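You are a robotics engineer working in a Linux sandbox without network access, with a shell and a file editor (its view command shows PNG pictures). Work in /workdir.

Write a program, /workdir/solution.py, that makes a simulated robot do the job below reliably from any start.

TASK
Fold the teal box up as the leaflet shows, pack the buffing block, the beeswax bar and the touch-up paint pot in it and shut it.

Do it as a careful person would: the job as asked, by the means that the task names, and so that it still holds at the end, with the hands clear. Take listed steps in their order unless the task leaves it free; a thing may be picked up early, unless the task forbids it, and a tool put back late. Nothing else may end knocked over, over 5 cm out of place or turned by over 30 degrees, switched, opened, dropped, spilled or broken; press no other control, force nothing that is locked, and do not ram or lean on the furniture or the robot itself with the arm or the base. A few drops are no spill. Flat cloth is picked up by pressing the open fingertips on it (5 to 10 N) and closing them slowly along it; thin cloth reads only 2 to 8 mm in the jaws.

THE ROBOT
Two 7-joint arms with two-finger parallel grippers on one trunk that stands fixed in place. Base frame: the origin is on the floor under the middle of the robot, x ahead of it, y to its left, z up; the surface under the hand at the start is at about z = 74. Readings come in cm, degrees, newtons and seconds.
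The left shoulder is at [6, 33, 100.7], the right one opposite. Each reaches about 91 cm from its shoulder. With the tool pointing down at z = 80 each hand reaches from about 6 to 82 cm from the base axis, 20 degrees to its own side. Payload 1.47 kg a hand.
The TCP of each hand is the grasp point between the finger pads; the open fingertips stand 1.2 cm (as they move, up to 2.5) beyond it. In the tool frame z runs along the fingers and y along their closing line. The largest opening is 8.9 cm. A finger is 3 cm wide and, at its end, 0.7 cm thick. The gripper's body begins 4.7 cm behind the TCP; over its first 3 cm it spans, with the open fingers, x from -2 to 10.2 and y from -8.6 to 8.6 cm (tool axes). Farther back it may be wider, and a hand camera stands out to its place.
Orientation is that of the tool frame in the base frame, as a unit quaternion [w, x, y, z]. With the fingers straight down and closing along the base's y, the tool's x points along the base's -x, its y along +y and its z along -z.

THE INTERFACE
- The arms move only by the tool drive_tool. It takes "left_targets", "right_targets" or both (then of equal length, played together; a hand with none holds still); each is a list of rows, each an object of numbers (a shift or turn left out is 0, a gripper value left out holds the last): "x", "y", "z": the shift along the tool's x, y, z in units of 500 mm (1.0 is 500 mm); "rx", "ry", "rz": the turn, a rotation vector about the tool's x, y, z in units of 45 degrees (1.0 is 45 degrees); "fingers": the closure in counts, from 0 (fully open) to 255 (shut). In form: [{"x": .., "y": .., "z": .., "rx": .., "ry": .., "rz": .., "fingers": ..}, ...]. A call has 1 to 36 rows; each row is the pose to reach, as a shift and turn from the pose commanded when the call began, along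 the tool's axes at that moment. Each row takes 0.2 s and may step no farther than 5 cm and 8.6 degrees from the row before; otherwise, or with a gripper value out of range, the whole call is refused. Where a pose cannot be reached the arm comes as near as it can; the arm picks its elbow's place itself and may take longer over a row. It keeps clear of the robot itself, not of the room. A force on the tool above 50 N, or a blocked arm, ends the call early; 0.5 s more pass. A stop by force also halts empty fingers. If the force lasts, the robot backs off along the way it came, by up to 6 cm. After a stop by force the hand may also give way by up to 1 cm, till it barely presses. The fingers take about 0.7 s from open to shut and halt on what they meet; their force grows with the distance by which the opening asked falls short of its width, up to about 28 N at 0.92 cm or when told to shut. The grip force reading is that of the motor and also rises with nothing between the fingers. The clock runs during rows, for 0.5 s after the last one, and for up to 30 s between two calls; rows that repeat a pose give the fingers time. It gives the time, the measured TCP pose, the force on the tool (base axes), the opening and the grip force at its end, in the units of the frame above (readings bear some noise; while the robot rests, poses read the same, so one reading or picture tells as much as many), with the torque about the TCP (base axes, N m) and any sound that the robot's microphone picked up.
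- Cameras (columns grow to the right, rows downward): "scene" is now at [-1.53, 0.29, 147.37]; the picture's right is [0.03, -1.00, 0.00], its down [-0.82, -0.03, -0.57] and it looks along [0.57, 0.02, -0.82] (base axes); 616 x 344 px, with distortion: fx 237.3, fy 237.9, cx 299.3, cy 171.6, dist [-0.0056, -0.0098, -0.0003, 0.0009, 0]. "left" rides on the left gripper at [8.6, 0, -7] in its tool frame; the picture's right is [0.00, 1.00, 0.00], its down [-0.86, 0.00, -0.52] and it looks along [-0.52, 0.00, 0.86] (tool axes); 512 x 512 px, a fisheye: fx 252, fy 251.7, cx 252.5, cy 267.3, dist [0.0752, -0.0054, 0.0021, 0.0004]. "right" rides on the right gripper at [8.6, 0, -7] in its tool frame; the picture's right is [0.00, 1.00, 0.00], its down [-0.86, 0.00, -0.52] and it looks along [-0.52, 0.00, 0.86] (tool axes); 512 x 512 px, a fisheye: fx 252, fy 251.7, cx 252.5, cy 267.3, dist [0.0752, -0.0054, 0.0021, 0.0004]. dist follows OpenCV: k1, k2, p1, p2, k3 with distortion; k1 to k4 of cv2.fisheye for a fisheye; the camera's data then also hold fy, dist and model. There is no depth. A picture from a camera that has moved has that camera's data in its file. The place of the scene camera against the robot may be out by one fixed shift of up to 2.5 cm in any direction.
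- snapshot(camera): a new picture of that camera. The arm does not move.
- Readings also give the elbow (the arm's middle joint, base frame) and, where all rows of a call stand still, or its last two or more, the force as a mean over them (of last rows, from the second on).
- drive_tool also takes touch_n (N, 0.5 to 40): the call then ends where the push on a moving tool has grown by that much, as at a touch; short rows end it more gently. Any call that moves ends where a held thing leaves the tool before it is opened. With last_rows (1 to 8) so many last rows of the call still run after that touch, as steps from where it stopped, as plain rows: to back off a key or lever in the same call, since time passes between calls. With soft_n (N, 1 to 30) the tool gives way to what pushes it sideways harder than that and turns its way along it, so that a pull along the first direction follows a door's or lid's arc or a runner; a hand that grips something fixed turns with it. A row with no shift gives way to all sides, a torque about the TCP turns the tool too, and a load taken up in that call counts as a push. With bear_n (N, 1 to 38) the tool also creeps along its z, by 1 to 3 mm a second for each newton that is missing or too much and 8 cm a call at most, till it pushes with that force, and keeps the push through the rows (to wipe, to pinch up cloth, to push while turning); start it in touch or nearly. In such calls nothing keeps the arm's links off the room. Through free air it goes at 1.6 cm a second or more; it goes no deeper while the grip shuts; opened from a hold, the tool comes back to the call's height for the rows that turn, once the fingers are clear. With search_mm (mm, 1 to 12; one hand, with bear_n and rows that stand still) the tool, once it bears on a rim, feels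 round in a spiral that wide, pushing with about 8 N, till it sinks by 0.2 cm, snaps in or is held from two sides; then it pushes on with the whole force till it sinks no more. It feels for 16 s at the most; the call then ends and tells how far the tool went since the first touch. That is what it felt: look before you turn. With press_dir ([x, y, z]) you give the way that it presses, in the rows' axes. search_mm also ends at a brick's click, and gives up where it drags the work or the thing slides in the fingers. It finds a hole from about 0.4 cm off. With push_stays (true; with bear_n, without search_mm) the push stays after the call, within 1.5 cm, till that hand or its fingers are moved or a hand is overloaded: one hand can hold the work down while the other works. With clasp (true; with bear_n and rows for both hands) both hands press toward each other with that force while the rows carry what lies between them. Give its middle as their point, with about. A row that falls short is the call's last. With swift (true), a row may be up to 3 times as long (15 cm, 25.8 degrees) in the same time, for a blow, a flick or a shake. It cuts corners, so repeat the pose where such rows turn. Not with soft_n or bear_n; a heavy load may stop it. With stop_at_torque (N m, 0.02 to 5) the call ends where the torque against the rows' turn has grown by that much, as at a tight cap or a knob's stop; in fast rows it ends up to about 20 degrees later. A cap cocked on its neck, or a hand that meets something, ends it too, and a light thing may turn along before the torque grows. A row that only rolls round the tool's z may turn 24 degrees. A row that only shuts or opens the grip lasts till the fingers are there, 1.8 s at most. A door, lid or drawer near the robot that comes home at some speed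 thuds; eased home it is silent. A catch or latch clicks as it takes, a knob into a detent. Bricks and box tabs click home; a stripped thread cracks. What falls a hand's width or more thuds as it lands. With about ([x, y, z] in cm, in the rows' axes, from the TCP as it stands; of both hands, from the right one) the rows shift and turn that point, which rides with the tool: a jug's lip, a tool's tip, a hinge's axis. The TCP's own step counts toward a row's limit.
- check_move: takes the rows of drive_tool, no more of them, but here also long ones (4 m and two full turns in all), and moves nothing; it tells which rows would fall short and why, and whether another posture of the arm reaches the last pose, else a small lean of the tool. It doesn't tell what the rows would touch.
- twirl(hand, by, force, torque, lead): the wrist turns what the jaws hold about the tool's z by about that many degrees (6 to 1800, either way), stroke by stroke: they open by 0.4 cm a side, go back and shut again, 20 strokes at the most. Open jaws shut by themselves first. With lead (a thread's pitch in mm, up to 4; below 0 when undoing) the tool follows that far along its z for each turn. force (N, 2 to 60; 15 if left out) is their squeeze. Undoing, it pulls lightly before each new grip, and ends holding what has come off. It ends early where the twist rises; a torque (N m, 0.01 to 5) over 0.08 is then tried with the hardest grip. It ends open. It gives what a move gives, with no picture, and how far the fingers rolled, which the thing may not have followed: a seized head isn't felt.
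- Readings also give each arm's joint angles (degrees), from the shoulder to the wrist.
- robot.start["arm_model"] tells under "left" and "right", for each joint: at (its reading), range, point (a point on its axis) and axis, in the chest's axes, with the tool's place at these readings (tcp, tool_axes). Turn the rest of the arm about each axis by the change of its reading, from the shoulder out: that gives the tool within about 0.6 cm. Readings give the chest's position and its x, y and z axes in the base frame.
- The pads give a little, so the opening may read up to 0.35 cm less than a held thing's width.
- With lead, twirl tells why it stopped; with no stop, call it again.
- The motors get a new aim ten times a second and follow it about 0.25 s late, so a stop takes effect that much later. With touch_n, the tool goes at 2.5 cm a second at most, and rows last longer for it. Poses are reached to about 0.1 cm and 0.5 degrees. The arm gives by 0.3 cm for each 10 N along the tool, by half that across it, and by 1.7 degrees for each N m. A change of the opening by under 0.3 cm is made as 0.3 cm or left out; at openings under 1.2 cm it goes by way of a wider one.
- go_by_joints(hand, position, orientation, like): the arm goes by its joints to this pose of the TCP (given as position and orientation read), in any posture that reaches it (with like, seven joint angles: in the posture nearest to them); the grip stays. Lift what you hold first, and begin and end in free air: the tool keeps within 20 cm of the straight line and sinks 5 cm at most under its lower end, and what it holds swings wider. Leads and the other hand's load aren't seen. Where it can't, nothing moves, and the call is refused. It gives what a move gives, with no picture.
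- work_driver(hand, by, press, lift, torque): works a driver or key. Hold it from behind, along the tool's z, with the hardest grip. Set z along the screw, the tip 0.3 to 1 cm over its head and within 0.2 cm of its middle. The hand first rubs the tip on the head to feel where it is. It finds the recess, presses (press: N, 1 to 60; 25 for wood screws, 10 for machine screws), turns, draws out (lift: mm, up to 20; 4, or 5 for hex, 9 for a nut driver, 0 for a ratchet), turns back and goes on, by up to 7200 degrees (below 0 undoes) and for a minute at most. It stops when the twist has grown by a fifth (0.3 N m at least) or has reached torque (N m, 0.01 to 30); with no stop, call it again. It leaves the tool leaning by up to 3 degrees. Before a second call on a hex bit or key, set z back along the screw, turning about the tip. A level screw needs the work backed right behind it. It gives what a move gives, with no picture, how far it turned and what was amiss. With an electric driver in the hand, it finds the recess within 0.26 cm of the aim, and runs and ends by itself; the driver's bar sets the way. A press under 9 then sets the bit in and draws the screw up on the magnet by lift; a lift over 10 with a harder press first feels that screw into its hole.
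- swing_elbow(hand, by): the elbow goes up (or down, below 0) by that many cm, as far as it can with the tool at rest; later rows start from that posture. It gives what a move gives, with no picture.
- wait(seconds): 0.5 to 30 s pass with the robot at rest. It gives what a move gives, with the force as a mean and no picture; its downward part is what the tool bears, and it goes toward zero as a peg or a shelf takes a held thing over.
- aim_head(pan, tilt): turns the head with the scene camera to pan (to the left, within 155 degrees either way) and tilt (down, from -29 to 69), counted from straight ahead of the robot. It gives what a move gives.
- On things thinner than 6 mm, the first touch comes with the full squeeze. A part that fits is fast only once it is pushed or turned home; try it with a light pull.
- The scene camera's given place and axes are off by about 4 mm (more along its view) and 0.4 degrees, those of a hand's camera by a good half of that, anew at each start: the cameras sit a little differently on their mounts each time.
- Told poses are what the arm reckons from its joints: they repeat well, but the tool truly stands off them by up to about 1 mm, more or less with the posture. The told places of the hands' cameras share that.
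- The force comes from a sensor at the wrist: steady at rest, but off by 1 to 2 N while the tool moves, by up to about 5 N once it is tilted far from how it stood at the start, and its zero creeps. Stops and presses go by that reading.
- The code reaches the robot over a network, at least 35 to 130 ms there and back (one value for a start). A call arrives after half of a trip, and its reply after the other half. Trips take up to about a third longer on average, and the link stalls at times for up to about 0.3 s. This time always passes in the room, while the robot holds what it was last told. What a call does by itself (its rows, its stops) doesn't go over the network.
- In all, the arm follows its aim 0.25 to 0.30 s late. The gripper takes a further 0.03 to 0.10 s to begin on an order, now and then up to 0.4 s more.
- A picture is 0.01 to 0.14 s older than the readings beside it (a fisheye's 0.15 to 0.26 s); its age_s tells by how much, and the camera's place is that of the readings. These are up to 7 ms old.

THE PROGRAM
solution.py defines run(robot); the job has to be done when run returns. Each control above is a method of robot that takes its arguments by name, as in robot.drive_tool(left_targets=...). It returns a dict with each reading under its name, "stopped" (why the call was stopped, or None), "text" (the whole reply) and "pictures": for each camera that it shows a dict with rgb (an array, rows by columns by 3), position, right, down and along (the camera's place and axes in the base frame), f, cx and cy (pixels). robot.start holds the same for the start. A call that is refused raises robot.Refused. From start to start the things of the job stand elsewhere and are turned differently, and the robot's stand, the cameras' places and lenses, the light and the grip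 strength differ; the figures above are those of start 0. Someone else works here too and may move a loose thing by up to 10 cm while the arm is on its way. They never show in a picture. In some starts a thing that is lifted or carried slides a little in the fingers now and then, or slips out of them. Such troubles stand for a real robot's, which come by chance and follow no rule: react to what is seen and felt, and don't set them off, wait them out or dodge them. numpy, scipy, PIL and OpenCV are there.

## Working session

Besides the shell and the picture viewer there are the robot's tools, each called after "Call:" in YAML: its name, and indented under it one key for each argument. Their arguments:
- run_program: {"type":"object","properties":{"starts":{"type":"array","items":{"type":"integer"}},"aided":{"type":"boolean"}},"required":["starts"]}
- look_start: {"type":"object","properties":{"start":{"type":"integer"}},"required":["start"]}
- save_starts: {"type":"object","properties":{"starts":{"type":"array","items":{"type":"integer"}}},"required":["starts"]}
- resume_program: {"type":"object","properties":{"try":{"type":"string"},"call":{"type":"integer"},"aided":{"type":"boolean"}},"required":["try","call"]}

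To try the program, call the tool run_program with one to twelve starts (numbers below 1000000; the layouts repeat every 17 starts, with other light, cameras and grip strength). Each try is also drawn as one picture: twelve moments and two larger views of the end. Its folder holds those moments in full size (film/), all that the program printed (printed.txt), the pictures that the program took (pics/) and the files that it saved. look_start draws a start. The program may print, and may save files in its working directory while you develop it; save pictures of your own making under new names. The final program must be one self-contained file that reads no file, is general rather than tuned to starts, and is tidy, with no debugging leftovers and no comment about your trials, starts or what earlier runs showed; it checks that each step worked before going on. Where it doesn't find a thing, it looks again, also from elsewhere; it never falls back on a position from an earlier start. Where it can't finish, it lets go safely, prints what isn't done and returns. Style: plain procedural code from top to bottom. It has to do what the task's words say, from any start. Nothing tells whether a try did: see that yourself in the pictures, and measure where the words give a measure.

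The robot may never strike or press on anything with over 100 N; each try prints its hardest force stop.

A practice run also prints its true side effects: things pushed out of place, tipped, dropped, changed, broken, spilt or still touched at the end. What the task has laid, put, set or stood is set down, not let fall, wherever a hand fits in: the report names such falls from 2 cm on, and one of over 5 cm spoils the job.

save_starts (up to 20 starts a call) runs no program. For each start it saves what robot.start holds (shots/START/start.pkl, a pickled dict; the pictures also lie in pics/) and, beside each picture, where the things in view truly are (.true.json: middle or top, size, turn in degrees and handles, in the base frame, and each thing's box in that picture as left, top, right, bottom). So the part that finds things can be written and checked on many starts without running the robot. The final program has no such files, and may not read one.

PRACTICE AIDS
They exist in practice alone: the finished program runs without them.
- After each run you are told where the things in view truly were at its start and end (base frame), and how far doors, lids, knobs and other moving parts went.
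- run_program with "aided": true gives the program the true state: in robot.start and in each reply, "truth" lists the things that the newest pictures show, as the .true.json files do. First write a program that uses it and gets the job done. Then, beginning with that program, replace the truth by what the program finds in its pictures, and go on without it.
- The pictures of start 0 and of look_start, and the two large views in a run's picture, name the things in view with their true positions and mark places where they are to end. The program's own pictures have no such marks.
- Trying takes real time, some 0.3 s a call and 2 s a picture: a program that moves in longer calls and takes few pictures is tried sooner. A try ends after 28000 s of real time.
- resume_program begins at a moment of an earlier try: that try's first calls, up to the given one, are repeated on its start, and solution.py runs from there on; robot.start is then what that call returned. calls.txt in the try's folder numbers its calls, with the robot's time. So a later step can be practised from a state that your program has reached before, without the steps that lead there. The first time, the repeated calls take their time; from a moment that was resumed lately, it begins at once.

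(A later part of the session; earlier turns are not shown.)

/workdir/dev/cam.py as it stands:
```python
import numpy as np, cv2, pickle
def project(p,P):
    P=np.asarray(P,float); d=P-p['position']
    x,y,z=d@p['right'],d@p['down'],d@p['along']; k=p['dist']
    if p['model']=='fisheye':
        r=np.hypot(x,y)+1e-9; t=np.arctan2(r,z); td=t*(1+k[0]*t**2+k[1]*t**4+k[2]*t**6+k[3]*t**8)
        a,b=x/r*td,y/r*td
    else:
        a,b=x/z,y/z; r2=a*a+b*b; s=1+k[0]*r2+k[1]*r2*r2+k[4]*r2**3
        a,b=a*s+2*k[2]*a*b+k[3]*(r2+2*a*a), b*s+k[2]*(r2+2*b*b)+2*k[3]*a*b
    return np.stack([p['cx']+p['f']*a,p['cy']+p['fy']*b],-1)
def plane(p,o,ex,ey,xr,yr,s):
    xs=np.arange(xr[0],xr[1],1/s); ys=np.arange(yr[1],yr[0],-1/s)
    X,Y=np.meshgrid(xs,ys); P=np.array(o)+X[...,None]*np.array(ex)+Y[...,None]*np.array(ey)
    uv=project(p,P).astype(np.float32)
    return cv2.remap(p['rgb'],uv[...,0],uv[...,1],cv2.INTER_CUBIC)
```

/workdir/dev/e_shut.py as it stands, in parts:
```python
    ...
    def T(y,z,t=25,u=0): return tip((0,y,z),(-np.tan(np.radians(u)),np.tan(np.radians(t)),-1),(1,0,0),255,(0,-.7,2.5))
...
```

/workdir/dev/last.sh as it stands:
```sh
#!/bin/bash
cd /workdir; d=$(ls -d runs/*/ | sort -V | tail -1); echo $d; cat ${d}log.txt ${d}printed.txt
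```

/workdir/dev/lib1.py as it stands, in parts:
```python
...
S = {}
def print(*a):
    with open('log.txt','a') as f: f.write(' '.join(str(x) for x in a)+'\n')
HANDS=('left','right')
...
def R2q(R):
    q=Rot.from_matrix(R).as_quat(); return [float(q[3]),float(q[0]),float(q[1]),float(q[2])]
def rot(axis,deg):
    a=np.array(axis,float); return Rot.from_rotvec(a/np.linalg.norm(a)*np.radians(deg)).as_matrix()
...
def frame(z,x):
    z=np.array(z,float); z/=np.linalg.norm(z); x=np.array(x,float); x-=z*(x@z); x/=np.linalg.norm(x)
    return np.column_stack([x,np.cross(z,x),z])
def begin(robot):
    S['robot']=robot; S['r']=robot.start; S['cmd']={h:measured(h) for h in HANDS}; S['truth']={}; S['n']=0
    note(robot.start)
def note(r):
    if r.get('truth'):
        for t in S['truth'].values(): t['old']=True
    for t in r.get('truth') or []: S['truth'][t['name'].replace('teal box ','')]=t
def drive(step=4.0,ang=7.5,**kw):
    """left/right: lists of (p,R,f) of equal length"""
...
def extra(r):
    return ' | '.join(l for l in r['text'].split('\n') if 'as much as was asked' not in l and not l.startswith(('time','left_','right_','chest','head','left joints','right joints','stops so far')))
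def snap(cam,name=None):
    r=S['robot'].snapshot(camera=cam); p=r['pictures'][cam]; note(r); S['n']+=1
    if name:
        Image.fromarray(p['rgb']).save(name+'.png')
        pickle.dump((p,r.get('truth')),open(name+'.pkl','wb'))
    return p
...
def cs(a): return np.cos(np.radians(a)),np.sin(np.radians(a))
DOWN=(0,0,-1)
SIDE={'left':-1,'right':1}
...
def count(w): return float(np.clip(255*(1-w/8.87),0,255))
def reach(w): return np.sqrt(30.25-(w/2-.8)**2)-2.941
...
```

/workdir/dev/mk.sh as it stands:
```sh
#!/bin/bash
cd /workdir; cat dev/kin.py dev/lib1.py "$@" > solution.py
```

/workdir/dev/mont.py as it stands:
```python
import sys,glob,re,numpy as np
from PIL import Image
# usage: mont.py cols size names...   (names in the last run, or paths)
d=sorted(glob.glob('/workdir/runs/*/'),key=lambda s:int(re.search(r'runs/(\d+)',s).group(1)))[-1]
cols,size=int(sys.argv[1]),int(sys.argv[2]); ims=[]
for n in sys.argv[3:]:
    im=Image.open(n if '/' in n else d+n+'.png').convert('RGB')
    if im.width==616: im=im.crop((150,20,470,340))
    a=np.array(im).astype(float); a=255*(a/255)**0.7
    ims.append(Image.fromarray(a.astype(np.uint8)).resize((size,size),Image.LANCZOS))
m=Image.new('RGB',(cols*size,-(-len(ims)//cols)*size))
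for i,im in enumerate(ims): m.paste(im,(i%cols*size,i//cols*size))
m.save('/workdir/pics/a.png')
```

View /workdir/pics/a.png

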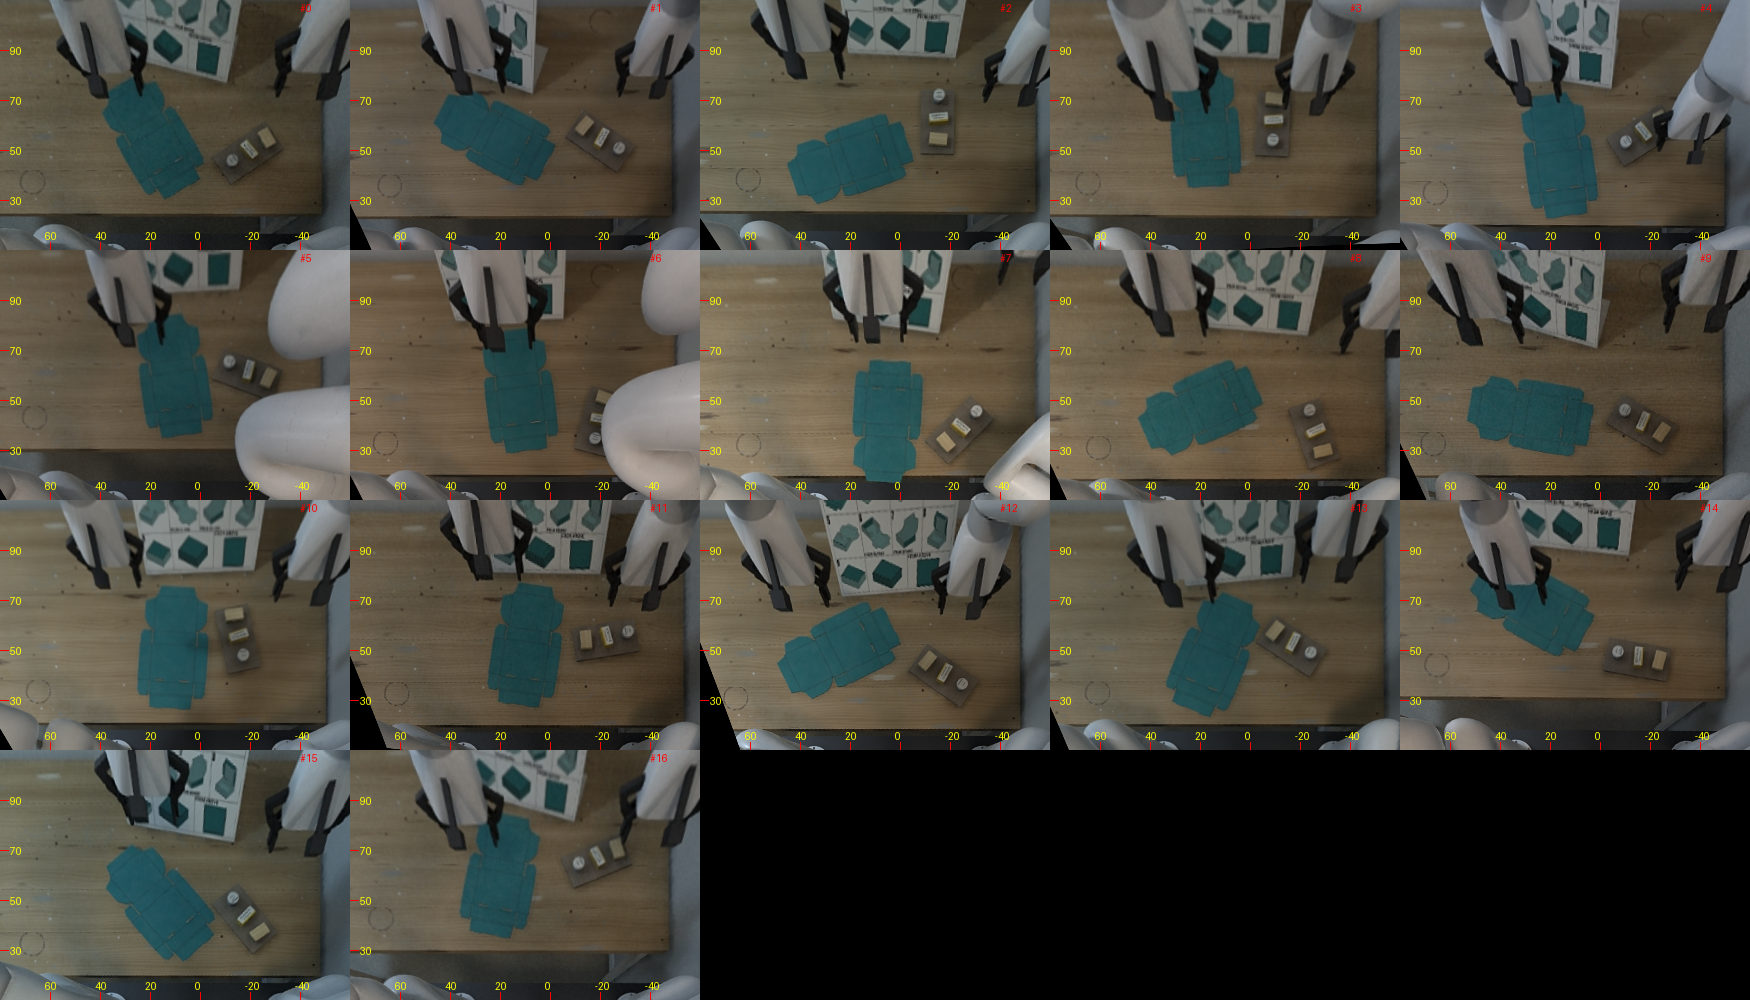

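```bash
cd /workdir; python3 - <<'E'
import json,pickle
for s in range(17):
    d=json.load(open(f'shots/{s}/pics/000_scene.true.json'))['things']; T={t['name']:t for t in d}
    st=pickle.load(open(f'shots/{s}/start.pkl','rb'))
    b=T['teal box']; g=T.get('small goods board',{})
    print(s,b['centre'],b['yaw'],b['foot_top_z'],b['size'],'| board',g.get('centre'),g.get('yaw'),[round(v) for v in st['left_position']],[round(v) for v in st['right_position']],[round(v) for v in st['right_joint angles']])
E
cat > dev/e.py <<'E'
def like(h,p,j7):
    s=SIDE[h]; a=np.degrees(np.arctan2(p[1]+33*s,p[0]-6))*s
    return [float(a),5.,0.,110.,0.,65.,float(j7+a)]
def home(h,p,R,j7=90):
    r=S['r']=S['robot'].go_by_joints(hand=h,position=[float(v) for v in p],orientation=R2q(R),like=like(h,p,j7)); note(r); S['n']+=1
    S['cmd'][h]=(np.array(p,float),R); print('   q',h,r[h+'_joint angles'],r[h+'_elbow'],extra(r))
def bx(): t=S['truth']['teal box']; return np.array([*t['centre'][:2],t['yaw']])
def stroke(d,dyaw,n,w=0,step=1.5,r=10):
    b=bx(); c=b[:2]+5*np.array([-cs(b[2])[1],cs(b[2])[0]])
    def P(h,t,z):
        s=SIDE[h]; a=dyaw*(t-.5); u=np.array([cs(a)[1],-cs(a)[0]])*s
        return (np.array([*(c+np.array(d)*t+u*r),74+z+reach(w)]),frame(DOWN,[*(u*.5+[0,-.5*s]),0]),count(w))
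    drive(**{h:[P(h,0,10),P(h,0,1)] for h in HANDS})
    z=.3-n/22
    drive(**{h:[P(h,0,z)]*2 for h in HANDS},step=.5)
    f=[S['r'][h+'_wrist_force'] for h in HANDS]
    drive(**{h:[P(h,t,z) for t in np.linspace(.1,1,10)]+[P(h,1,z)] for h in HANDS},step=step)
    g=[S['r'][h+'_wrist_force'] for h in HANDS]
    drive(**{h:[P(h,1,10)] for h in HANDS})
    e=bx(); c2=e[:2]+5*np.array([-cs(e[2])[1],cs(e[2])[0]])
    print('stroke',d,dyaw,'n',n,'w',w,'->',np.round(c2-c,1),round(e[2]-b[2]),'now',e,f,g)
def run(robot):
    begin(robot)
    home('right',(42,-22,108),frame((0,-.25,-1),(0,-1,0)))
    home('left',(45,26,108),frame((0,.25,-1),(0,1,0)))
    snap('left','l0'); snap('right','r0'); snap('scene','s0'); print(bx())
    stroke((0,10),0,5); stroke((0,5),0,12); stroke((0,0),-60,5); stroke((0,0),-60,10,step=.7); stroke((0,0),-55,6,8.87)
    snap('left','l1'); snap('right','r1')
E
dev/mk.sh dev/e.py
```

```text
0 [48.9, 15.1, 74.1] -60.0 [74.0, 74.3] [17.3, 14.8, 0.3] | board [47.6, -19.4, 74.4] 34.0 [43, 18, 104] [40, -22, 106] [20, -23, -3, 124, -1, 79, -162]
1 [53.4, 17.2, 74.1] -27.0 [74.0, 74.3] [17.3, 14.8, 0.3] | board [53.6, -19.9, 74.4] 145.0 [44, 15, 106] [48, -23, 100] [51, -11, -35, 120, -7, 69, -162]
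2 [46.1, 13.7, 74.1] 19.0 [74.0, 74.3] [17.3, 14.8, 0.3] | board [58.9, -14.8, 74.4] -90.0 [43, 18, 107] [46, -27, 99] [47, -17, -35, 128, -10, 67, -163]
3 [53.0, 18.4, 74.1] -86.0 [74.0, 74.3] [17.3, 14.8, 0.3] | board [59.6, -7.8, 74.4] 88.0 [36, 15, 108] [44, -13, 100] [42, -8, -13, 120, -2, 68, -151]
4 [40.1, 15.8, 74.1] -82.0 [74.0, 74.3] [17.3, 14.8, 0.3] | board [53.9, -16.0, 74.4] 33.0 [44, 16, 101] [34, -20, 98] [21, -34, 3, 145, 2, 69, -157]
5 [51.9, 8.8, 74.1] -82.0 [74.0, 74.3] [17.3, 14.8, 0.3] | board [58.0, -19.4, 74.4] -21.0 [44, 13, 102] [49, -31, 103] [-90, -48, 66, 114, 43, 90, 147]
6 [46.0, 11.5, 74.1] -83.0 [74.0, 74.3] [17.3, 14.8, 0.3] | board [39.6, -18.7, 74.4] 75.0 [38, 9, 107] [51, -31, 102] [-93, -45, 72, 112, 42, 86, 149]
7 [46.7, 4.6, 74.1] 87.0 [74.0, 74.3] [17.3, 14.8, 0.3] | board [36.8, -23.4, 74.4] -135.0 [39, 4, 108] [67, -33, 97] [-34, 36, 49, 80, -27, 76, -164]
8 [49.1, 13.9, 74.1] 24.0 [74.0, 74.3] [17.3, 14.8, 0.3] | board [36.7, -25.3, 74.4] -71.0 [44, 15, 106] [39, -25, 107] [44, -30, -23, 125, -11, 83, -155]
9 [41.6, 20.5, 74.1] -10.0 [74.0, 74.3] [17.3, 14.8, 0.3] | board [38.7, -16.8, 74.4] -30.0 [41, 22, 105] [42, -20, 107] [35, -20, -13, 120, -4, 80, -156]
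10 [42.3, 11.4, 74.1] -94.0 [74.0, 74.3] [17.3, 14.8, 0.3] | board [51.5, -13.9, 74.4] 102.0 [49, 22, 99] [41, -22, 103] [28, -23, -9, 128, -3, 74, -159]
11 [44.6, 9.3, 74.1] -98.0 [74.0, 74.3] [17.3, 14.8, 0.3] | board [52.5, -22.3, 74.4] -171.0 [45, 11, 105] [41, -21, 103] [64, -26, -37, 127, -16, 75, -146]
12 [52.6, 18.2, 74.1] 26.0 [74.0, 74.3] [17.3, 14.8, 0.3] | board [40.0, -17.9, 74.4] 145.0 [41, 21, 104] [43, -17, 100] [53, -15, -27, 125, -7, 69, -150]
13 [41.1, 16.0, 74.1] -113.0 [74.0, 74.3] [17.3, 14.8, 0.3] | board [49.8, -16.9, 74.4] 147.0 [37, 12, 107] [43, -18, 106] [84, -26, -49, 117, -20, 82, -139]
14 [62.3, 22.2, 74.1] -28.0 [74.0, 74.3] [17.3, 14.8, 0.3] | board [43.8, -13.9, 74.4] -10.0 [42, 20, 102] [41, -21, 106] [32, -22, -12, 122, -4, 79, -157]
15 [43.1, 10.7, 74.1] -49.0 [74.0, 74.3] [17.3, 14.8, 0.3] | board [41.2, -18.8, 74.4] -51.0 [45, 9, 105] [40, -23, 104] [20, -24, -3, 128, -1, 76, -162]
16 [52.5, 18.8, 74.1] -101.0 [74.0, 74.3] [17.3, 14.8, 0.3] | board [63.9, -19.8, 74.4] 23.0 [43, 16, 104] [41, -22, 107] [29, -23, -9, 122, -4, 81, -159]
```

Call:
run_program:
  starts: [7]
  aided: true

```text
start 7: the program ran to its end; ended at 55 s after 27 calls; force stops 0; side effects: none; picture: runs/051_start7/film.png
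truly, at the start (base frame, cm): teal box middle [46.7, 4.6, 74.1], turned 87.0 degrees; buffing block middle [31.2, -17.7, 75.9], turned -140.0 degrees; teal box inside top [46.5, 4.6, 74.3], turned 87.0 degrees; beeswax bar middle [36.8, -23.4, 75.9], turned -129.0 degrees; touch-up paint pot middle [42.4, -29.1, 76.1], turned -135.0 degrees; teal box back wall middle [36.8, 5.2, 74.1], turned to -0.0 degrees (shut 90.0, open 0.0); teal box left back ear middle [36.2, -5.8, 74.1], turned to 0.0 degrees (shut 90.0, open 0.0); teal box lid middle [27.6, 5.7, 74.1], turned to -0.0 degrees (shut 90.0, open 0.0); teal box left front ear middle [56.0, -7.0, 74.1], turned to -0.0 degrees (shut 90.0, open 0.0); teal box left side middle [46.0, -6.4, 74.1], turned to 0.0 degrees (shut 90.0, open 0.0); teal box right back ear middle [37.6, 16.2, 74.1], turned to 0.0 degrees (shut 90.0, open 0.0); teal box left lid wing middle [26.7, -4.2, 74.1], turned to 0.0 degrees (shut 90.0, open 0.0); teal box right side middle [47.3, 15.7, 74.1], turned to 0.0 degrees (shut 90.0, open 0.0); teal box right lid wing middle [27.9, 15.8, 74.1], turned to 0.0 degrees (shut 90.0, open 0.0); teal box front wall middle [56.5, 4.0, 74.1], turned to -0.0 degrees (shut 90.0, open 0.0); small goods board middle [36.8, -23.4, 74.4], turned -135.0 degrees
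truly, at the end (base frame, cm): teal box middle [46.0, 11.7, 74.1], turned 16.0 degrees; buffing block middle [31.2, -17.7, 75.9], turned -140.0 degrees; teal box inside top [46.0, 11.8, 74.3], turned 16.0 degrees; beeswax bar middle [36.8, -23.4, 75.9], turned -129.0 degrees; touch-up paint pot middle [42.4, -29.1, 76.1], turned -135.0 degrees; teal box left side middle [35.3, 8.7, 74.2], turned to 0.0 degrees (shut 90.0, open 0.0); teal box right back ear middle [54.0, 24.1, 74.2], turned to 0.0 degrees (shut 90.0, open 0.0); teal box back wall middle [43.3, 21.1, 74.1], turned to -0.0 degrees (shut 90.0, open 0.0); teal box right lid wing middle [50.4, 33.1, 74.2], turned to 0.3 degrees (shut 90.0, open 0.0); teal box left front ear middle [38.1, -1.0, 74.2], turned to 0.4 degrees (shut 90.0, open 0.0); teal box lid middle [40.8, 30.1, 74.1], turned to 0.0 degrees (shut 90.0, open 0.0); teal box front wall middle [48.7, 2.2, 74.2], turned to 0.1 degrees (shut 90.0, open 0.0); teal box left back ear middle [32.7, 18.1, 74.2], turned to 0.3 degrees (shut 90.0, open 0.0); teal box wall top middle [49.4, -0.4, 74.2], turned to 0.0 degrees (shut 90.0, open 0.0); teal box right side middle [56.7, 14.7, 74.2], turned to 0.0 degrees (shut 90.0, open 0.0); teal box inner wall middle [50.1, -3.0, 74.2], turned to 0.0 degrees (shut 90.0, open 0.0)
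truly, parts that move: teal box back wall turns from 90 (shut) to 0 (open) degrees: -0 at the start, -0 to 0.1 on the way, -0 at the end; teal box left back ear turns from 90 (shut) to 0 (open) degrees: 0 at the start, 0 to 0.3 on the way, 0.3 at the end; teal box lid turns from 90 (shut) to 0 (open) degrees: -0 at the start, -0.1 to 0.1 on the way, 0 at the end; teal box left front ear turns from 90 (shut) to 0 (open) degrees: -0 at the start, -0 to 0.4 on the way, 0.4 at the end; teal box left side turns from 90 (shut) to 0 (open) degrees: 0 at the start, 0 to 0.2 on the way, 0 at the end; teal box right back ear turns from 90 (shut) to 0 (open) degrees: 0 at the start, 0 to 0.4 on the way, 0 at the end; teal box left lid wing turns from 90 (shut) to 0 (open) degrees: 0 at the start, 0 to 0.4 on the way, 0.4 at the end; teal box right side turns from 90 (shut) to 0 (open) degrees: 0 at the start, 0 to 0.1 on the way, 0 at the end
```

```bash
cd /workdir; dev/last.sh
```

```text
runs/051_start7/
   q right [4.0, -16.4, 18.0, 114.5, -8.1, 86.4, 112.0] [2.39, -31.59, 130.19] 
   q left [5.7, -13.3, 11.0, 112.3, -11.1, 85.0, 107.7] [4.21, 32.21, 130.41] 
[46.7  4.6 87. ]
stroke (0, 10) 0 n 5 w 0 -> [0.2 7.2] -3 now [46.9 11.5 84. ] [[-0.6, 0.6, 3.6], [-1.6, -0.9, 3.4]] [[0.1, -2.4, 5.8], [0.5, -2.0, 4.4]]
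stroke (0, 5) 0 n 12 w 0 -> [0.3 4.3] 0 now [47.2 15.8 84. ] [[-4.6, 1.9, 12.1], [-2.2, -2.6, 8.5]] [[-0.8, -4.8, 9.6], [0.4, -3.6, 9.7]]
stroke (0, 0) -60 n 5 w 0 -> [-0.5  0.5] -18 now [46.3 14.8 66. ] [[-1.8, 0.4, 4.7], [0.1, -0.1, 2.1]] [[-2.0, 1.0, 5.9], [1.8, -1.4, 5.6]]
stroke (0, 0) -60 n 10 w 0 -> [ 1.7 -0.4] -33 now [46.2 12.2 33. ] [[-3.5, 1.1, 9.5], [-1.4, -2.1, 6.5]] [[-4.9, 3.0, 12.1], [3.5, -2.4, 8.1]]
stroke (0, 0) -55 n 6 w 8.87 -> [1.1 0.1] -17 now [46.  11.7 16. ] [[-2.7, 1.2, 7.9], [-0.7, -1.4, 4.6]] [[-4.9, 2.7, 9.4], [2.8, -2.2, 6.8]]
```

```bash
cd /workdir; python3 - <<'E'
s=open('dev/e.py').read()
s=s.replace("def stroke(d,dyaw,n,w=0,step=1.5,r=10):","def stroke(d,dyaw,n,w=0,step=1.5,r=12,k=0,N=10):").replace("b[:2]+5*","b[:2]+k*").replace("e[:2]+5*","e[:2]+k*").replace("np.linspace(.1,1,10)","np.linspace(1/N,1,N)")
s=s.replace("stroke((0,10),0,5); stroke((0,5),0,12); stroke((0,0),-60,5); stroke((0,0),-60,10,step=.7); stroke((0,0),-55,6,8.87)","stroke((0,16),0,16); stroke((0,0),-60,16); stroke((0,0),-60,16,N=30); stroke((0,0),-60,16,N=5,step=4); stroke((0,0),-40,24)\n    drive(right=[(np.array([42,4,100.]),frame((0,-.1,-1),(0,-1,0)),255)],left=[(np.array([52,30,100.]),frame((0,.1,-1),(0,1,0)),255)])")
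open('dev/e.py','w').write(s)
E
dev/mk.sh dev/e.py
```

```text
(no output)
```

Call:
run_program:
  starts: [7]
  aided: true

```text
start 7: the program ran to its end; ended at 54 s after 28 calls; force stops 4, the hardest at 50 N; side effects: none; picture: runs/052_start7/film.png
truly, at the start (base frame, cm): teal box middle [46.7, 4.6, 74.1], turned 87.0 degrees; buffing block middle [31.2, -17.7, 75.9], turned -140.0 degrees; teal box inside top [46.5, 4.6, 74.3], turned 87.0 degrees; beeswax bar middle [36.8, -23.4, 75.9], turned -129.0 degrees; touch-up paint pot middle [42.4, -29.1, 76.1], turned -135.0 degrees; teal box back wall middle [36.8, 5.2, 74.1], turned to -0.0 degrees (shut 90.0, open 0.0); teal box left back ear middle [36.2, -5.8, 74.1], turned to 0.0 degrees (shut 90.0, open 0.0); teal box lid middle [27.6, 5.7, 74.1], turned to -0.0 degrees (shut 90.0, open 0.0); teal box left front ear middle [56.0, -7.0, 74.1], turned to -0.0 degrees (shut 90.0, open 0.0); teal box left side middle [46.0, -6.4, 74.1], turned to 0.0 degrees (shut 90.0, open 0.0); teal box right back ear middle [37.6, 16.2, 74.1], turned to 0.0 degrees (shut 90.0, open 0.0); teal box left lid wing middle [26.7, -4.2, 74.1], turned to 0.0 degrees (shut 90.0, open 0.0); teal box right side middle [47.3, 15.7, 74.1], turned to 0.0 degrees (shut 90.0, open 0.0); teal box right lid wing middle [27.9, 15.8, 74.1], turned to 0.0 degrees (shut 90.0, open 0.0); teal box front wall middle [56.5, 4.0, 74.1], turned to -0.0 degrees (shut 90.0, open 0.0); small goods board middle [36.8, -23.4, 74.4], turned -135.0 degrees
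truly, at the end (base frame, cm): teal box middle [51.5, 16.1, 74.2], turned 33.0 degrees; buffing block middle [31.2, -17.7, 75.9], turned -140.0 degrees; teal box inside top [51.4, 16.3, 74.3], turned 33.0 degrees; beeswax bar middle [36.8, -23.4, 75.9], turned -129.0 degrees; touch-up paint pot middle [42.4, -29.1, 76.1], turned -135.0 degrees; teal box right back ear middle [55.4, 30.4, 74.2], turned to 1.1 degrees (shut 90.0, open 0.0); teal box left front ear middle [47.7, 1.7, 74.2], turned to 0.6 degrees (shut 90.0, open 0.0); teal box left side middle [42.2, 10.1, 74.2], turned to 0.2 degrees (shut 90.0, open 0.0); teal box back wall middle [46.1, 24.4, 74.2], turned to -0.0 degrees (shut 90.0, open 0.0); teal box right lid wing middle [49.3, 37.9, 74.2], turned to 0.5 degrees (shut 90.0, open 0.0); teal box lid middle [41.0, 32.2, 74.2], turned to 0.0 degrees (shut 90.0, open 0.0); teal box right side middle [60.7, 22.2, 74.2], turned to 0.2 degrees (shut 90.0, open 0.0); teal box left back ear middle [36.9, 18.3, 74.2], turned to 1.1 degrees (shut 90.0, open 0.0); teal box front wall middle [56.8, 7.9, 74.2], turned to -0.0 degrees (shut 90.0, open 0.0); teal box wall top middle [58.3, 5.6, 74.2], turned to 0.3 degrees (shut 90.0, open 0.0); teal box inner wall middle [59.8, 3.4, 74.2], turned to 0.1 degrees (shut 90.0, open 0.0)
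truly, parts that move: teal box back wall turns from 90 (shut) to 0 (open) degrees: -0 at the start, -0.1 to 0.1 on the way, -0 at the end; teal box left back ear turns from 90 (shut) to 0 (open) degrees: 0 at the start, 0 to 1.4 on the way, 1.1 at the end; teal box lid turns from 90 (shut) to 0 (open) degrees: -0 at the start, -0 to 0.1 on the way, 0 at the end; teal box left front ear turns from 90 (shut) to 0 (open) degrees: -0 at the start, -0 to 0.7 on the way, 0.6 at the end; teal box left side turns from 90 (shut) to 0 (open) degrees: 0 at the start, -0.1 to 0.2 on the way, 0.2 at the end; teal box right back ear turns from 90 (shut) to 0 (open) degrees: 0 at the start, 0 to 1.2 on the way, 1.1 at the end; teal box left lid wing turns from 90 (shut) to 0 (open) degrees: 0 at the start, 0 to 0.1 on the way, 0.1 at the end; teal box right side turns from 90 (shut) to 0 (open) degrees: 0 at the start, -0.1 to 0.2 on the way, 0.2 at the end
```

```bash
cd /workdir; dev/last.sh; python3 dev/mont.py 4 480 l0 r0 l1 r1
```

```text
runs/052_start7/
   q right [4.0, -16.4, 18.0, 114.5, -8.1, 86.4, 112.0] [2.39, -31.59, 130.19] 
   q left [5.7, -13.3, 11.0, 112.3, -11.1, 85.0, 107.7] [4.21, 32.21, 130.41] 
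[46.7  4.6 87. ]
   ! 8 stopped in row 19 (right hand): the force on the tool passed its limit at 50 N (the readings are from after the stop); the commanded pose is now the measured one
stroke (0, 16) 0 n 16 w 0 -> [ 0.8 11.7] -2 now [47.5 16.3 85. ] [[-6.0, 2.7, 15.5], [-4.9, -4.1, 13.0]] [[0.1, 0.5, -0.4], [-0.2, 0.2, 1.3]]
stroke (0, 0) -60 n 16 w 0 -> [ 2.5 -0.4] -37 now [50.  15.9 48. ] [[-6.9, 1.9, 18.1], [-3.1, -3.3, 8.6]] [[-6.8, 3.5, 16.1], [3.8, -3.1, 9.8]]
   ! 16 stopped in row 10 (left hand): the force on the tool passed its limit at 50 N (the readings are from after the stop); the commanded pose is now the measured one
stroke (0, 0) -60 n 16 w 0 -> [0.6 0.2] -9 now [50.6 16.1 39. ] [[-6.7, 0.5, 16.9], [-3.3, -3.5, 9.4]] [[-0.6, 0.6, 0.8], [-0.2, -0.6, 1.0]]
   ! 20 stopped in row 3 (left hand): the force on the tool passed its limit at 50 N (the readings are from after the stop); the commanded pose is now the measured one
stroke (0, 0) -60 n 16 w 0 -> [0.4 0. ] -3 now [51.  16.1 36. ] [[-6.3, 1.7, 16.8], [-3.1, -2.8, 8.5]] [[-3.2, -0.9, 5.9], [-0.2, 0.5, 0.0]]
   ! 24 stopped in row 4 (left hand): the force on the tool passed its limit at 50 N (the readings are from after the stop); the commanded pose is now the measured one
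stroke (0, 0) -40 n 24 w 0 -> [0.5 0. ] -3 now [51.5 16.1 33. ] [[-8.4, 1.5, 23.0], [-5.6, -5.3, 15.4]] [[-0.6, 0.7, 3.7], [0.2, -0.2, 0.0]]
```

View /workdir/pics/a.png

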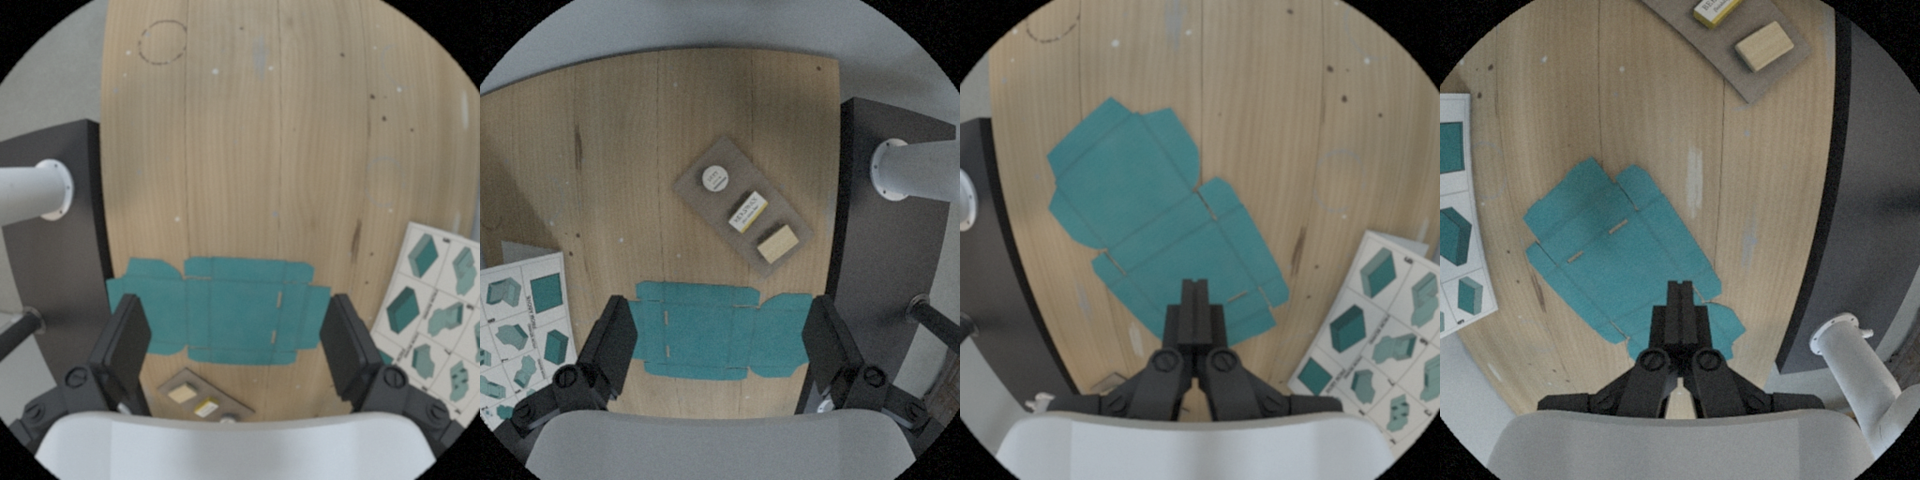

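```bash
cd /workdir
python3 - <<'E'
s=open('dev/e.py').read()
s=s[:s.index('def run')]+'''
def wrap(a): return (a+180)%360-180
def clamp(goal,lim=50):
    b=bx(); D=wrap(goal[2]-b[2])
    opts=[(abs(np.clip(d+D,-lim,lim)-d),k,d) for k in range(4) for d in [wrap(b[2]+90+90*k)] if abs(d)<=lim+2]
    _,k,d=max(opts); turn=np.clip(d+D,-lim,lim)-d
    u=np.array(cs(90*k)); mid=np.array([0,6.27]); half=23.73 if k%2 else 13.45
    if k%2==0: mid=np.array([0,2.])
    def P(h,t,gap,z):
        R=rot([0,0,1],b[2]+turn*t)[:2,:2]; c0=b[:2]+rot([0,0,1],b[2])[:2,:2]@[0,6]
        c=c0+(np.array(goal[:2])-c0)*t
        p=c+R@(mid-[0,6]+SIDE[h]*u*(half+1.53+gap))
        return (np.array([*p,74+z+2.5]),frame(DOWN,(0,-SIDE[h],0)),255)
    drive(**{h:[P(h,0,1,10),P(h,0,1,1),P(h,0,1,.05),P(h,0,1,.05)] for h in HANDS})
    drive(**{h:[P(h,0,-.2,.05)] for h in HANDS},step=.4)
    f=[S['r'][h+'_wrist_force'] for h in HANDS]
    drive(**{h:[P(h,t,-.2,.05) for t in np.linspace(.05,1,20)] for h in HANDS},step=1.5)
    g=[S['r'][h+'_wrist_force'] for h in HANDS]
    drive(**{h:[P(h,1,1,.05),P(h,1,1,10)] for h in HANDS})
    e=bx(); print('clamp',k,d,turn,'->',e,e[:2]+rot([0,0,1],e[2])[:2,:2]@[0,6],f,g)
def run(robot):
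    begin(robot)
    home('right',(42,-22,108),frame((0,-.25,-1),(0,-1,0)))
    home('left',(45,26,108),frame((0,.25,-1),(0,1,0)))
    stroke((0,20),0,8,r=8,k=4)
    for i in range(3): clamp((46,24,-80) if i<2 else (48,18,-80))
    drive(right=[(np.array([42,-20,100.]),frame((0,-.1,-1),(0,-1,0)),0)])
    snap('right','g0')
    drive(right=[(np.array([37,-20,88.]),frame((0,0,-1),(0,-1,0)),0)],left=[(np.array([34,18,88.]),frame((0,.4,-1),(0,1,0)),0)])
    snap('right','g1'); snap('left','l0')
    drive(left=[(np.array([48,18,88.]),frame((0,.4,-1),(0,1,0)),0)]); snap('left','l1')
    drive(left=[(np.array([62,20,88.]),frame((0,.4,-1),(0,1,0)),0)]); snap('left','l2')
'''
open('dev/e.py','w').write(s)
E
dev/mk.sh dev/e.py
```

```text
(no output)
```

Call:
run_program:
  starts: [7]
  aided: true

```text
start 7: the program ran to its end; ended at 72 s after 28 calls; force stops 0; side effects: none; picture: runs/053_start7/film.png
truly, at the start (base frame, cm): teal box middle [46.7, 4.6, 74.1], turned 87.0 degrees; buffing block middle [31.2, -17.7, 75.9], turned -140.0 degrees; teal box inside top [46.5, 4.6, 74.3], turned 87.0 degrees; beeswax bar middle [36.8, -23.4, 75.9], turned -129.0 degrees; touch-up paint pot middle [42.4, -29.1, 76.1], turned -135.0 degrees; teal box back wall middle [36.8, 5.2, 74.1], turned to -0.0 degrees (shut 90.0, open 0.0); teal box left back ear middle [36.2, -5.8, 74.1], turned to 0.0 degrees (shut 90.0, open 0.0); teal box lid middle [27.6, 5.7, 74.1], turned to -0.0 degrees (shut 90.0, open 0.0); teal box left front ear middle [56.0, -7.0, 74.1], turned to -0.0 degrees (shut 90.0, open 0.0); teal box left side middle [46.0, -6.4, 74.1], turned to 0.0 degrees (shut 90.0, open 0.0); teal box right back ear middle [37.6, 16.2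, 74.1], turned to 0.0 degrees (shut 90.0, open 0.0); teal box left lid wing middle [26.7, -4.2, 74.1], turned to 0.0 degrees (shut 90.0, open 0.0); teal box right side middle [47.3, 15.7, 74.1], turned to 0.0 degrees (shut 90.0, open 0.0); teal box right lid wing middle [27.9, 15.8, 74.1], turned to 0.0 degrees (shut 90.0, open 0.0); teal box front wall middle [56.5, 4.0, 74.1], turned to -0.0 degrees (shut 90.0, open 0.0); small goods board middle [36.8, -23.4, 74.4], turned -135.0 degrees
truly, at the end (base frame, cm): teal box middle [56.2, 11.9, 74.2], turned 9.0 degrees; buffing block middle [31.2, -17.7, 75.9], turned -140.0 degrees; teal box inside top [56.2, 12.1, 74.3], turned 9.0 degrees; beeswax bar middle [36.8, -23.4, 75.9], turned -129.0 degrees; touch-up paint pot middle [42.4, -29.1, 76.1], turned -135.0 degrees; small goods board middle [36.8, -23.4, 74.4], turned -135.0 degrees; teal box right back ear middle [65.6, 23.3, 74.2], turned to 0.5 degrees (shut 90.0, open 0.0); teal box back wall middle [54.7, 21.6, 74.2], turned to 0.0 degrees (shut 90.0, open 0.0); teal box right side middle [67.2, 13.7, 74.2], turned to 0.1 degrees (shut 90.0, open 0.0); teal box right lid wing middle [63.1, 32.7, 74.2], turned to -0.2 degrees (shut 90.0, open 0.0); teal box lid middle [53.2, 30.8, 74.2], turned to -0.0 degrees (shut 90.0, open 0.0); teal box right front ear middle [68.7, 3.8, 74.2], turned to 0.4 degrees (shut 90.0, open 0.0); teal box left back ear middle [43.8, 19.8, 74.2], turned to 0.2 degrees (shut 90.0, open 0.0); teal box front wall middle [57.8, 2.2, 74.2], turned to 0.0 degrees (shut 90.0, open 0.0); teal box left side middle [45.3, 10.2, 74.2], turned to 0.1 degrees (shut 90.0, open 0.0); teal box wall top middle [58.2, -0.5, 74.2], turned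 to -0.0 degrees (shut 90.0, open 0.0)
truly, parts that move: teal box back wall turns from 90 (shut) to 0 (open) degrees: -0 at the start, -0.2 to 0.1 on the way, 0 at the end; teal box left back ear turns from 90 (shut) to 0 (open) degrees: 0 at the start, 0 to 0.2 on the way, 0.2 at the end; teal box lid turns from 90 (shut) to 0 (open) degrees: -0 at the start, -0.1 to 0.1 on the way, -0 at the end; teal box left front ear turns from 90 (shut) to 0 (open) degrees: -0 at the start, -0 to 0.2 on the way, 0.2 at the end; teal box left side turns from 90 (shut) to 0 (open) degrees: 0 at the start, -0.2 to 0.3 on the way, 0.1 at the end; teal box right back ear turns from 90 (shut) to 0 (open) degrees: 0 at the start, 0 to 0.5 on the way, 0.5 at the end; teal box left lid wing turns from 90 (shut) to 0 (open) degrees: 0 at the start, 0 to 0.2 on the way, 0.2 at the end; teal box right side turns from 90 (shut) to 0 (open) degrees: 0 at the start, -0.2 to 0.1 on the way, 0.1 at the end
```

```bash
cd /workdir; dev/last.sh; python3 dev/mont.py 4 480 g0 g1 l0 l2
```

```text
runs/053_start7/
   q right [4.5, -16.6, 17.5, 114.7, -8.3, 86.2, 112.0] [2.29, -31.69, 130.19] 
   q left [5.8, -13.5, 10.8, 112.6, -11.0, 84.6, 107.6] [4.11, 32.21, 130.41] 
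stroke (0, 20) 0 n 8 w 0 -> [ 0.7 16. ] -5 now [47.4 20.3 82. ] [[-2.1, 1.7, 6.3], [-2.9, -1.8, 6.2]] [[1.1, -4.8, 8.2], [0.5, -2.7, 7.8]]
clamp 2 -8.0 -42.0 -> [49.1 20.9 59. ] [43.96 23.99] [[0.6, 3.3, 0.1], [-0.1, -3.1, 0.5]] [[-2.2, 1.6, 5.7], [1.2, -2.5, 5.7]]
clamp 2 -31.0 -19.0 -> [49.8 19.7 44. ] [45.63 24.02] [[1.0, 1.2, 1.8], [-0.5, -1.7, 2.7]] [[-2.3, 1.6, 4.6], [1.4, -1.6, 3.9]]
clamp 3 44.0 -94.0 -> [56.2 11.9  9. ] [55.26 17.83] [[-1.0, 1.3, 2.5], [1.0, -1.1, 2.0]] [[0.1, 0.1, -0.4], [0.2, 0.0, 0.0]]
```

View /workdir/pics/a.png

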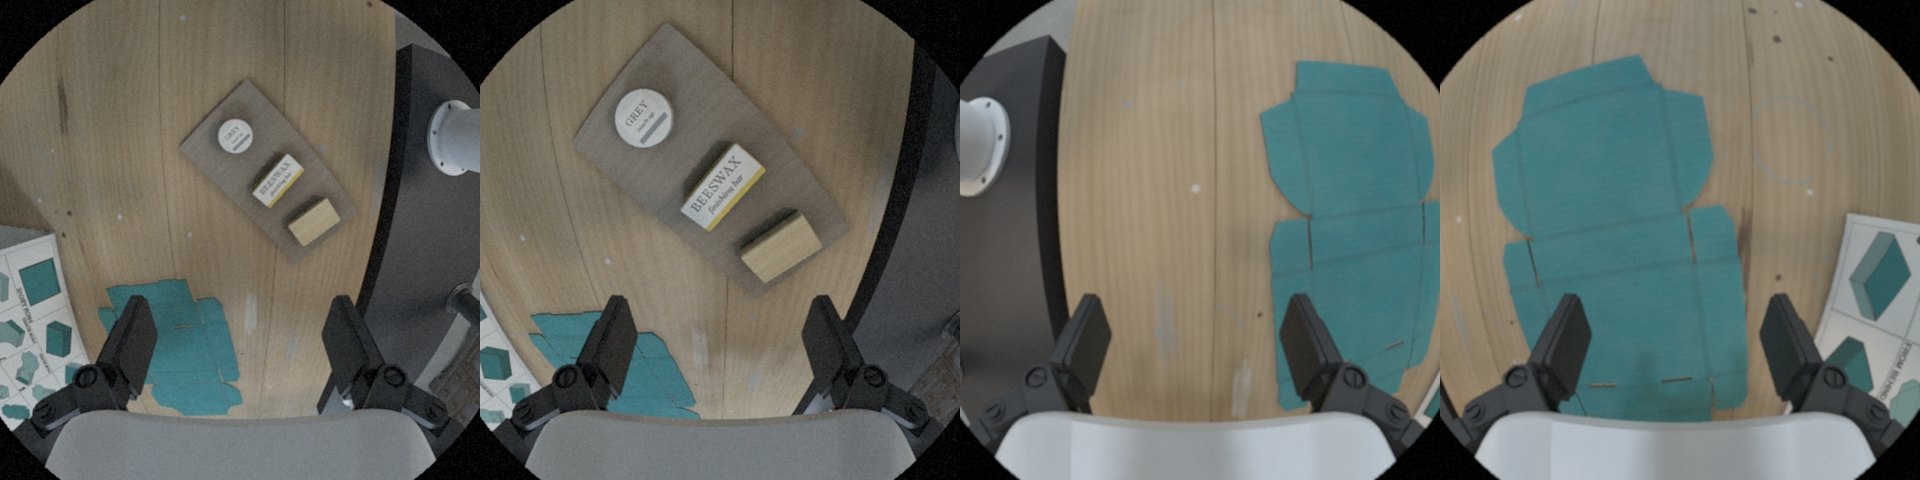

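```bash
cd /workdir
cat > /tmp/o.py <<'E'
import sys; sys.path.insert(0,'dev')
from cam import *
from PIL import Image,ImageDraw
ims=[]
for f,yr in (('runs/053_start7/l2.pkl',(-19,31)),('runs/052_start7/r1.pkl',(-19,31))):
    p,t=pickle.load(open(f,'rb')); b=[x for x in t if x['name']=='teal box'][0]; print(b)
    a=np.radians(b['yaw']); ex=np.array([np.cos(a),np.sin(a),0]); ey=np.array([-np.sin(a),np.cos(a),0])
    s=20; im=Image.fromarray(plane(p,[*b['centre'][:2],74.3],ex,ey,(-15,15),yr,s)); d=ImageDraw.Draw(im)
    half=[(0,30),(6.6,30),(7.7,26.05),(8.2,26.05),(8.2,25.3),(12.2,23.7),(12.2,16.9),(11.4,15.3),(10.3,13.9),(9,12.8),(8.2,12.45),(8.2,12.2),(8.65,12.2),(8.65,12.5),(12.3,12.5),(13.3,11),(13.3,7.07),(13.45,7.07),(13.45,-7.07),(13.3,-7.07),(13.3,-12),(12.5,-12.95),(8.2,-12.95),(8.2,-17.45),(0,-17.45)]
    pts=half+[(-x,y) for x,y in half[::-1]]
    for x,y in pts: u,v=(x+15)*s,(yr[1]-y)*s; d.ellipse([u-1.5,v-1.5,u+1.5,v+1.5],fill='red')
    ims.append(im)
m=Image.new('RGB',(1200,1000)); [m.paste(im,(600*i,0)) for i,im in enumerate(ims)]; m.save('pics/a.png')
E
python3 /tmp/o.py
```

```text
{'name': 'teal box', 'centre': [56.2, 11.9, 74.2], 'size': [17.3, 14.8, 0.3], 'yaw': 9.0, 'tilt': 0, 'foot_top_z': [74.0, 74.3]}
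{'name': 'teal box', 'centre': [51.5, 16.1, 74.2], 'size': [17.3, 14.8, 0.3], 'yaw': 33.0, 'tilt': 0, 'foot_top_z': [74.0, 74.3]}
```

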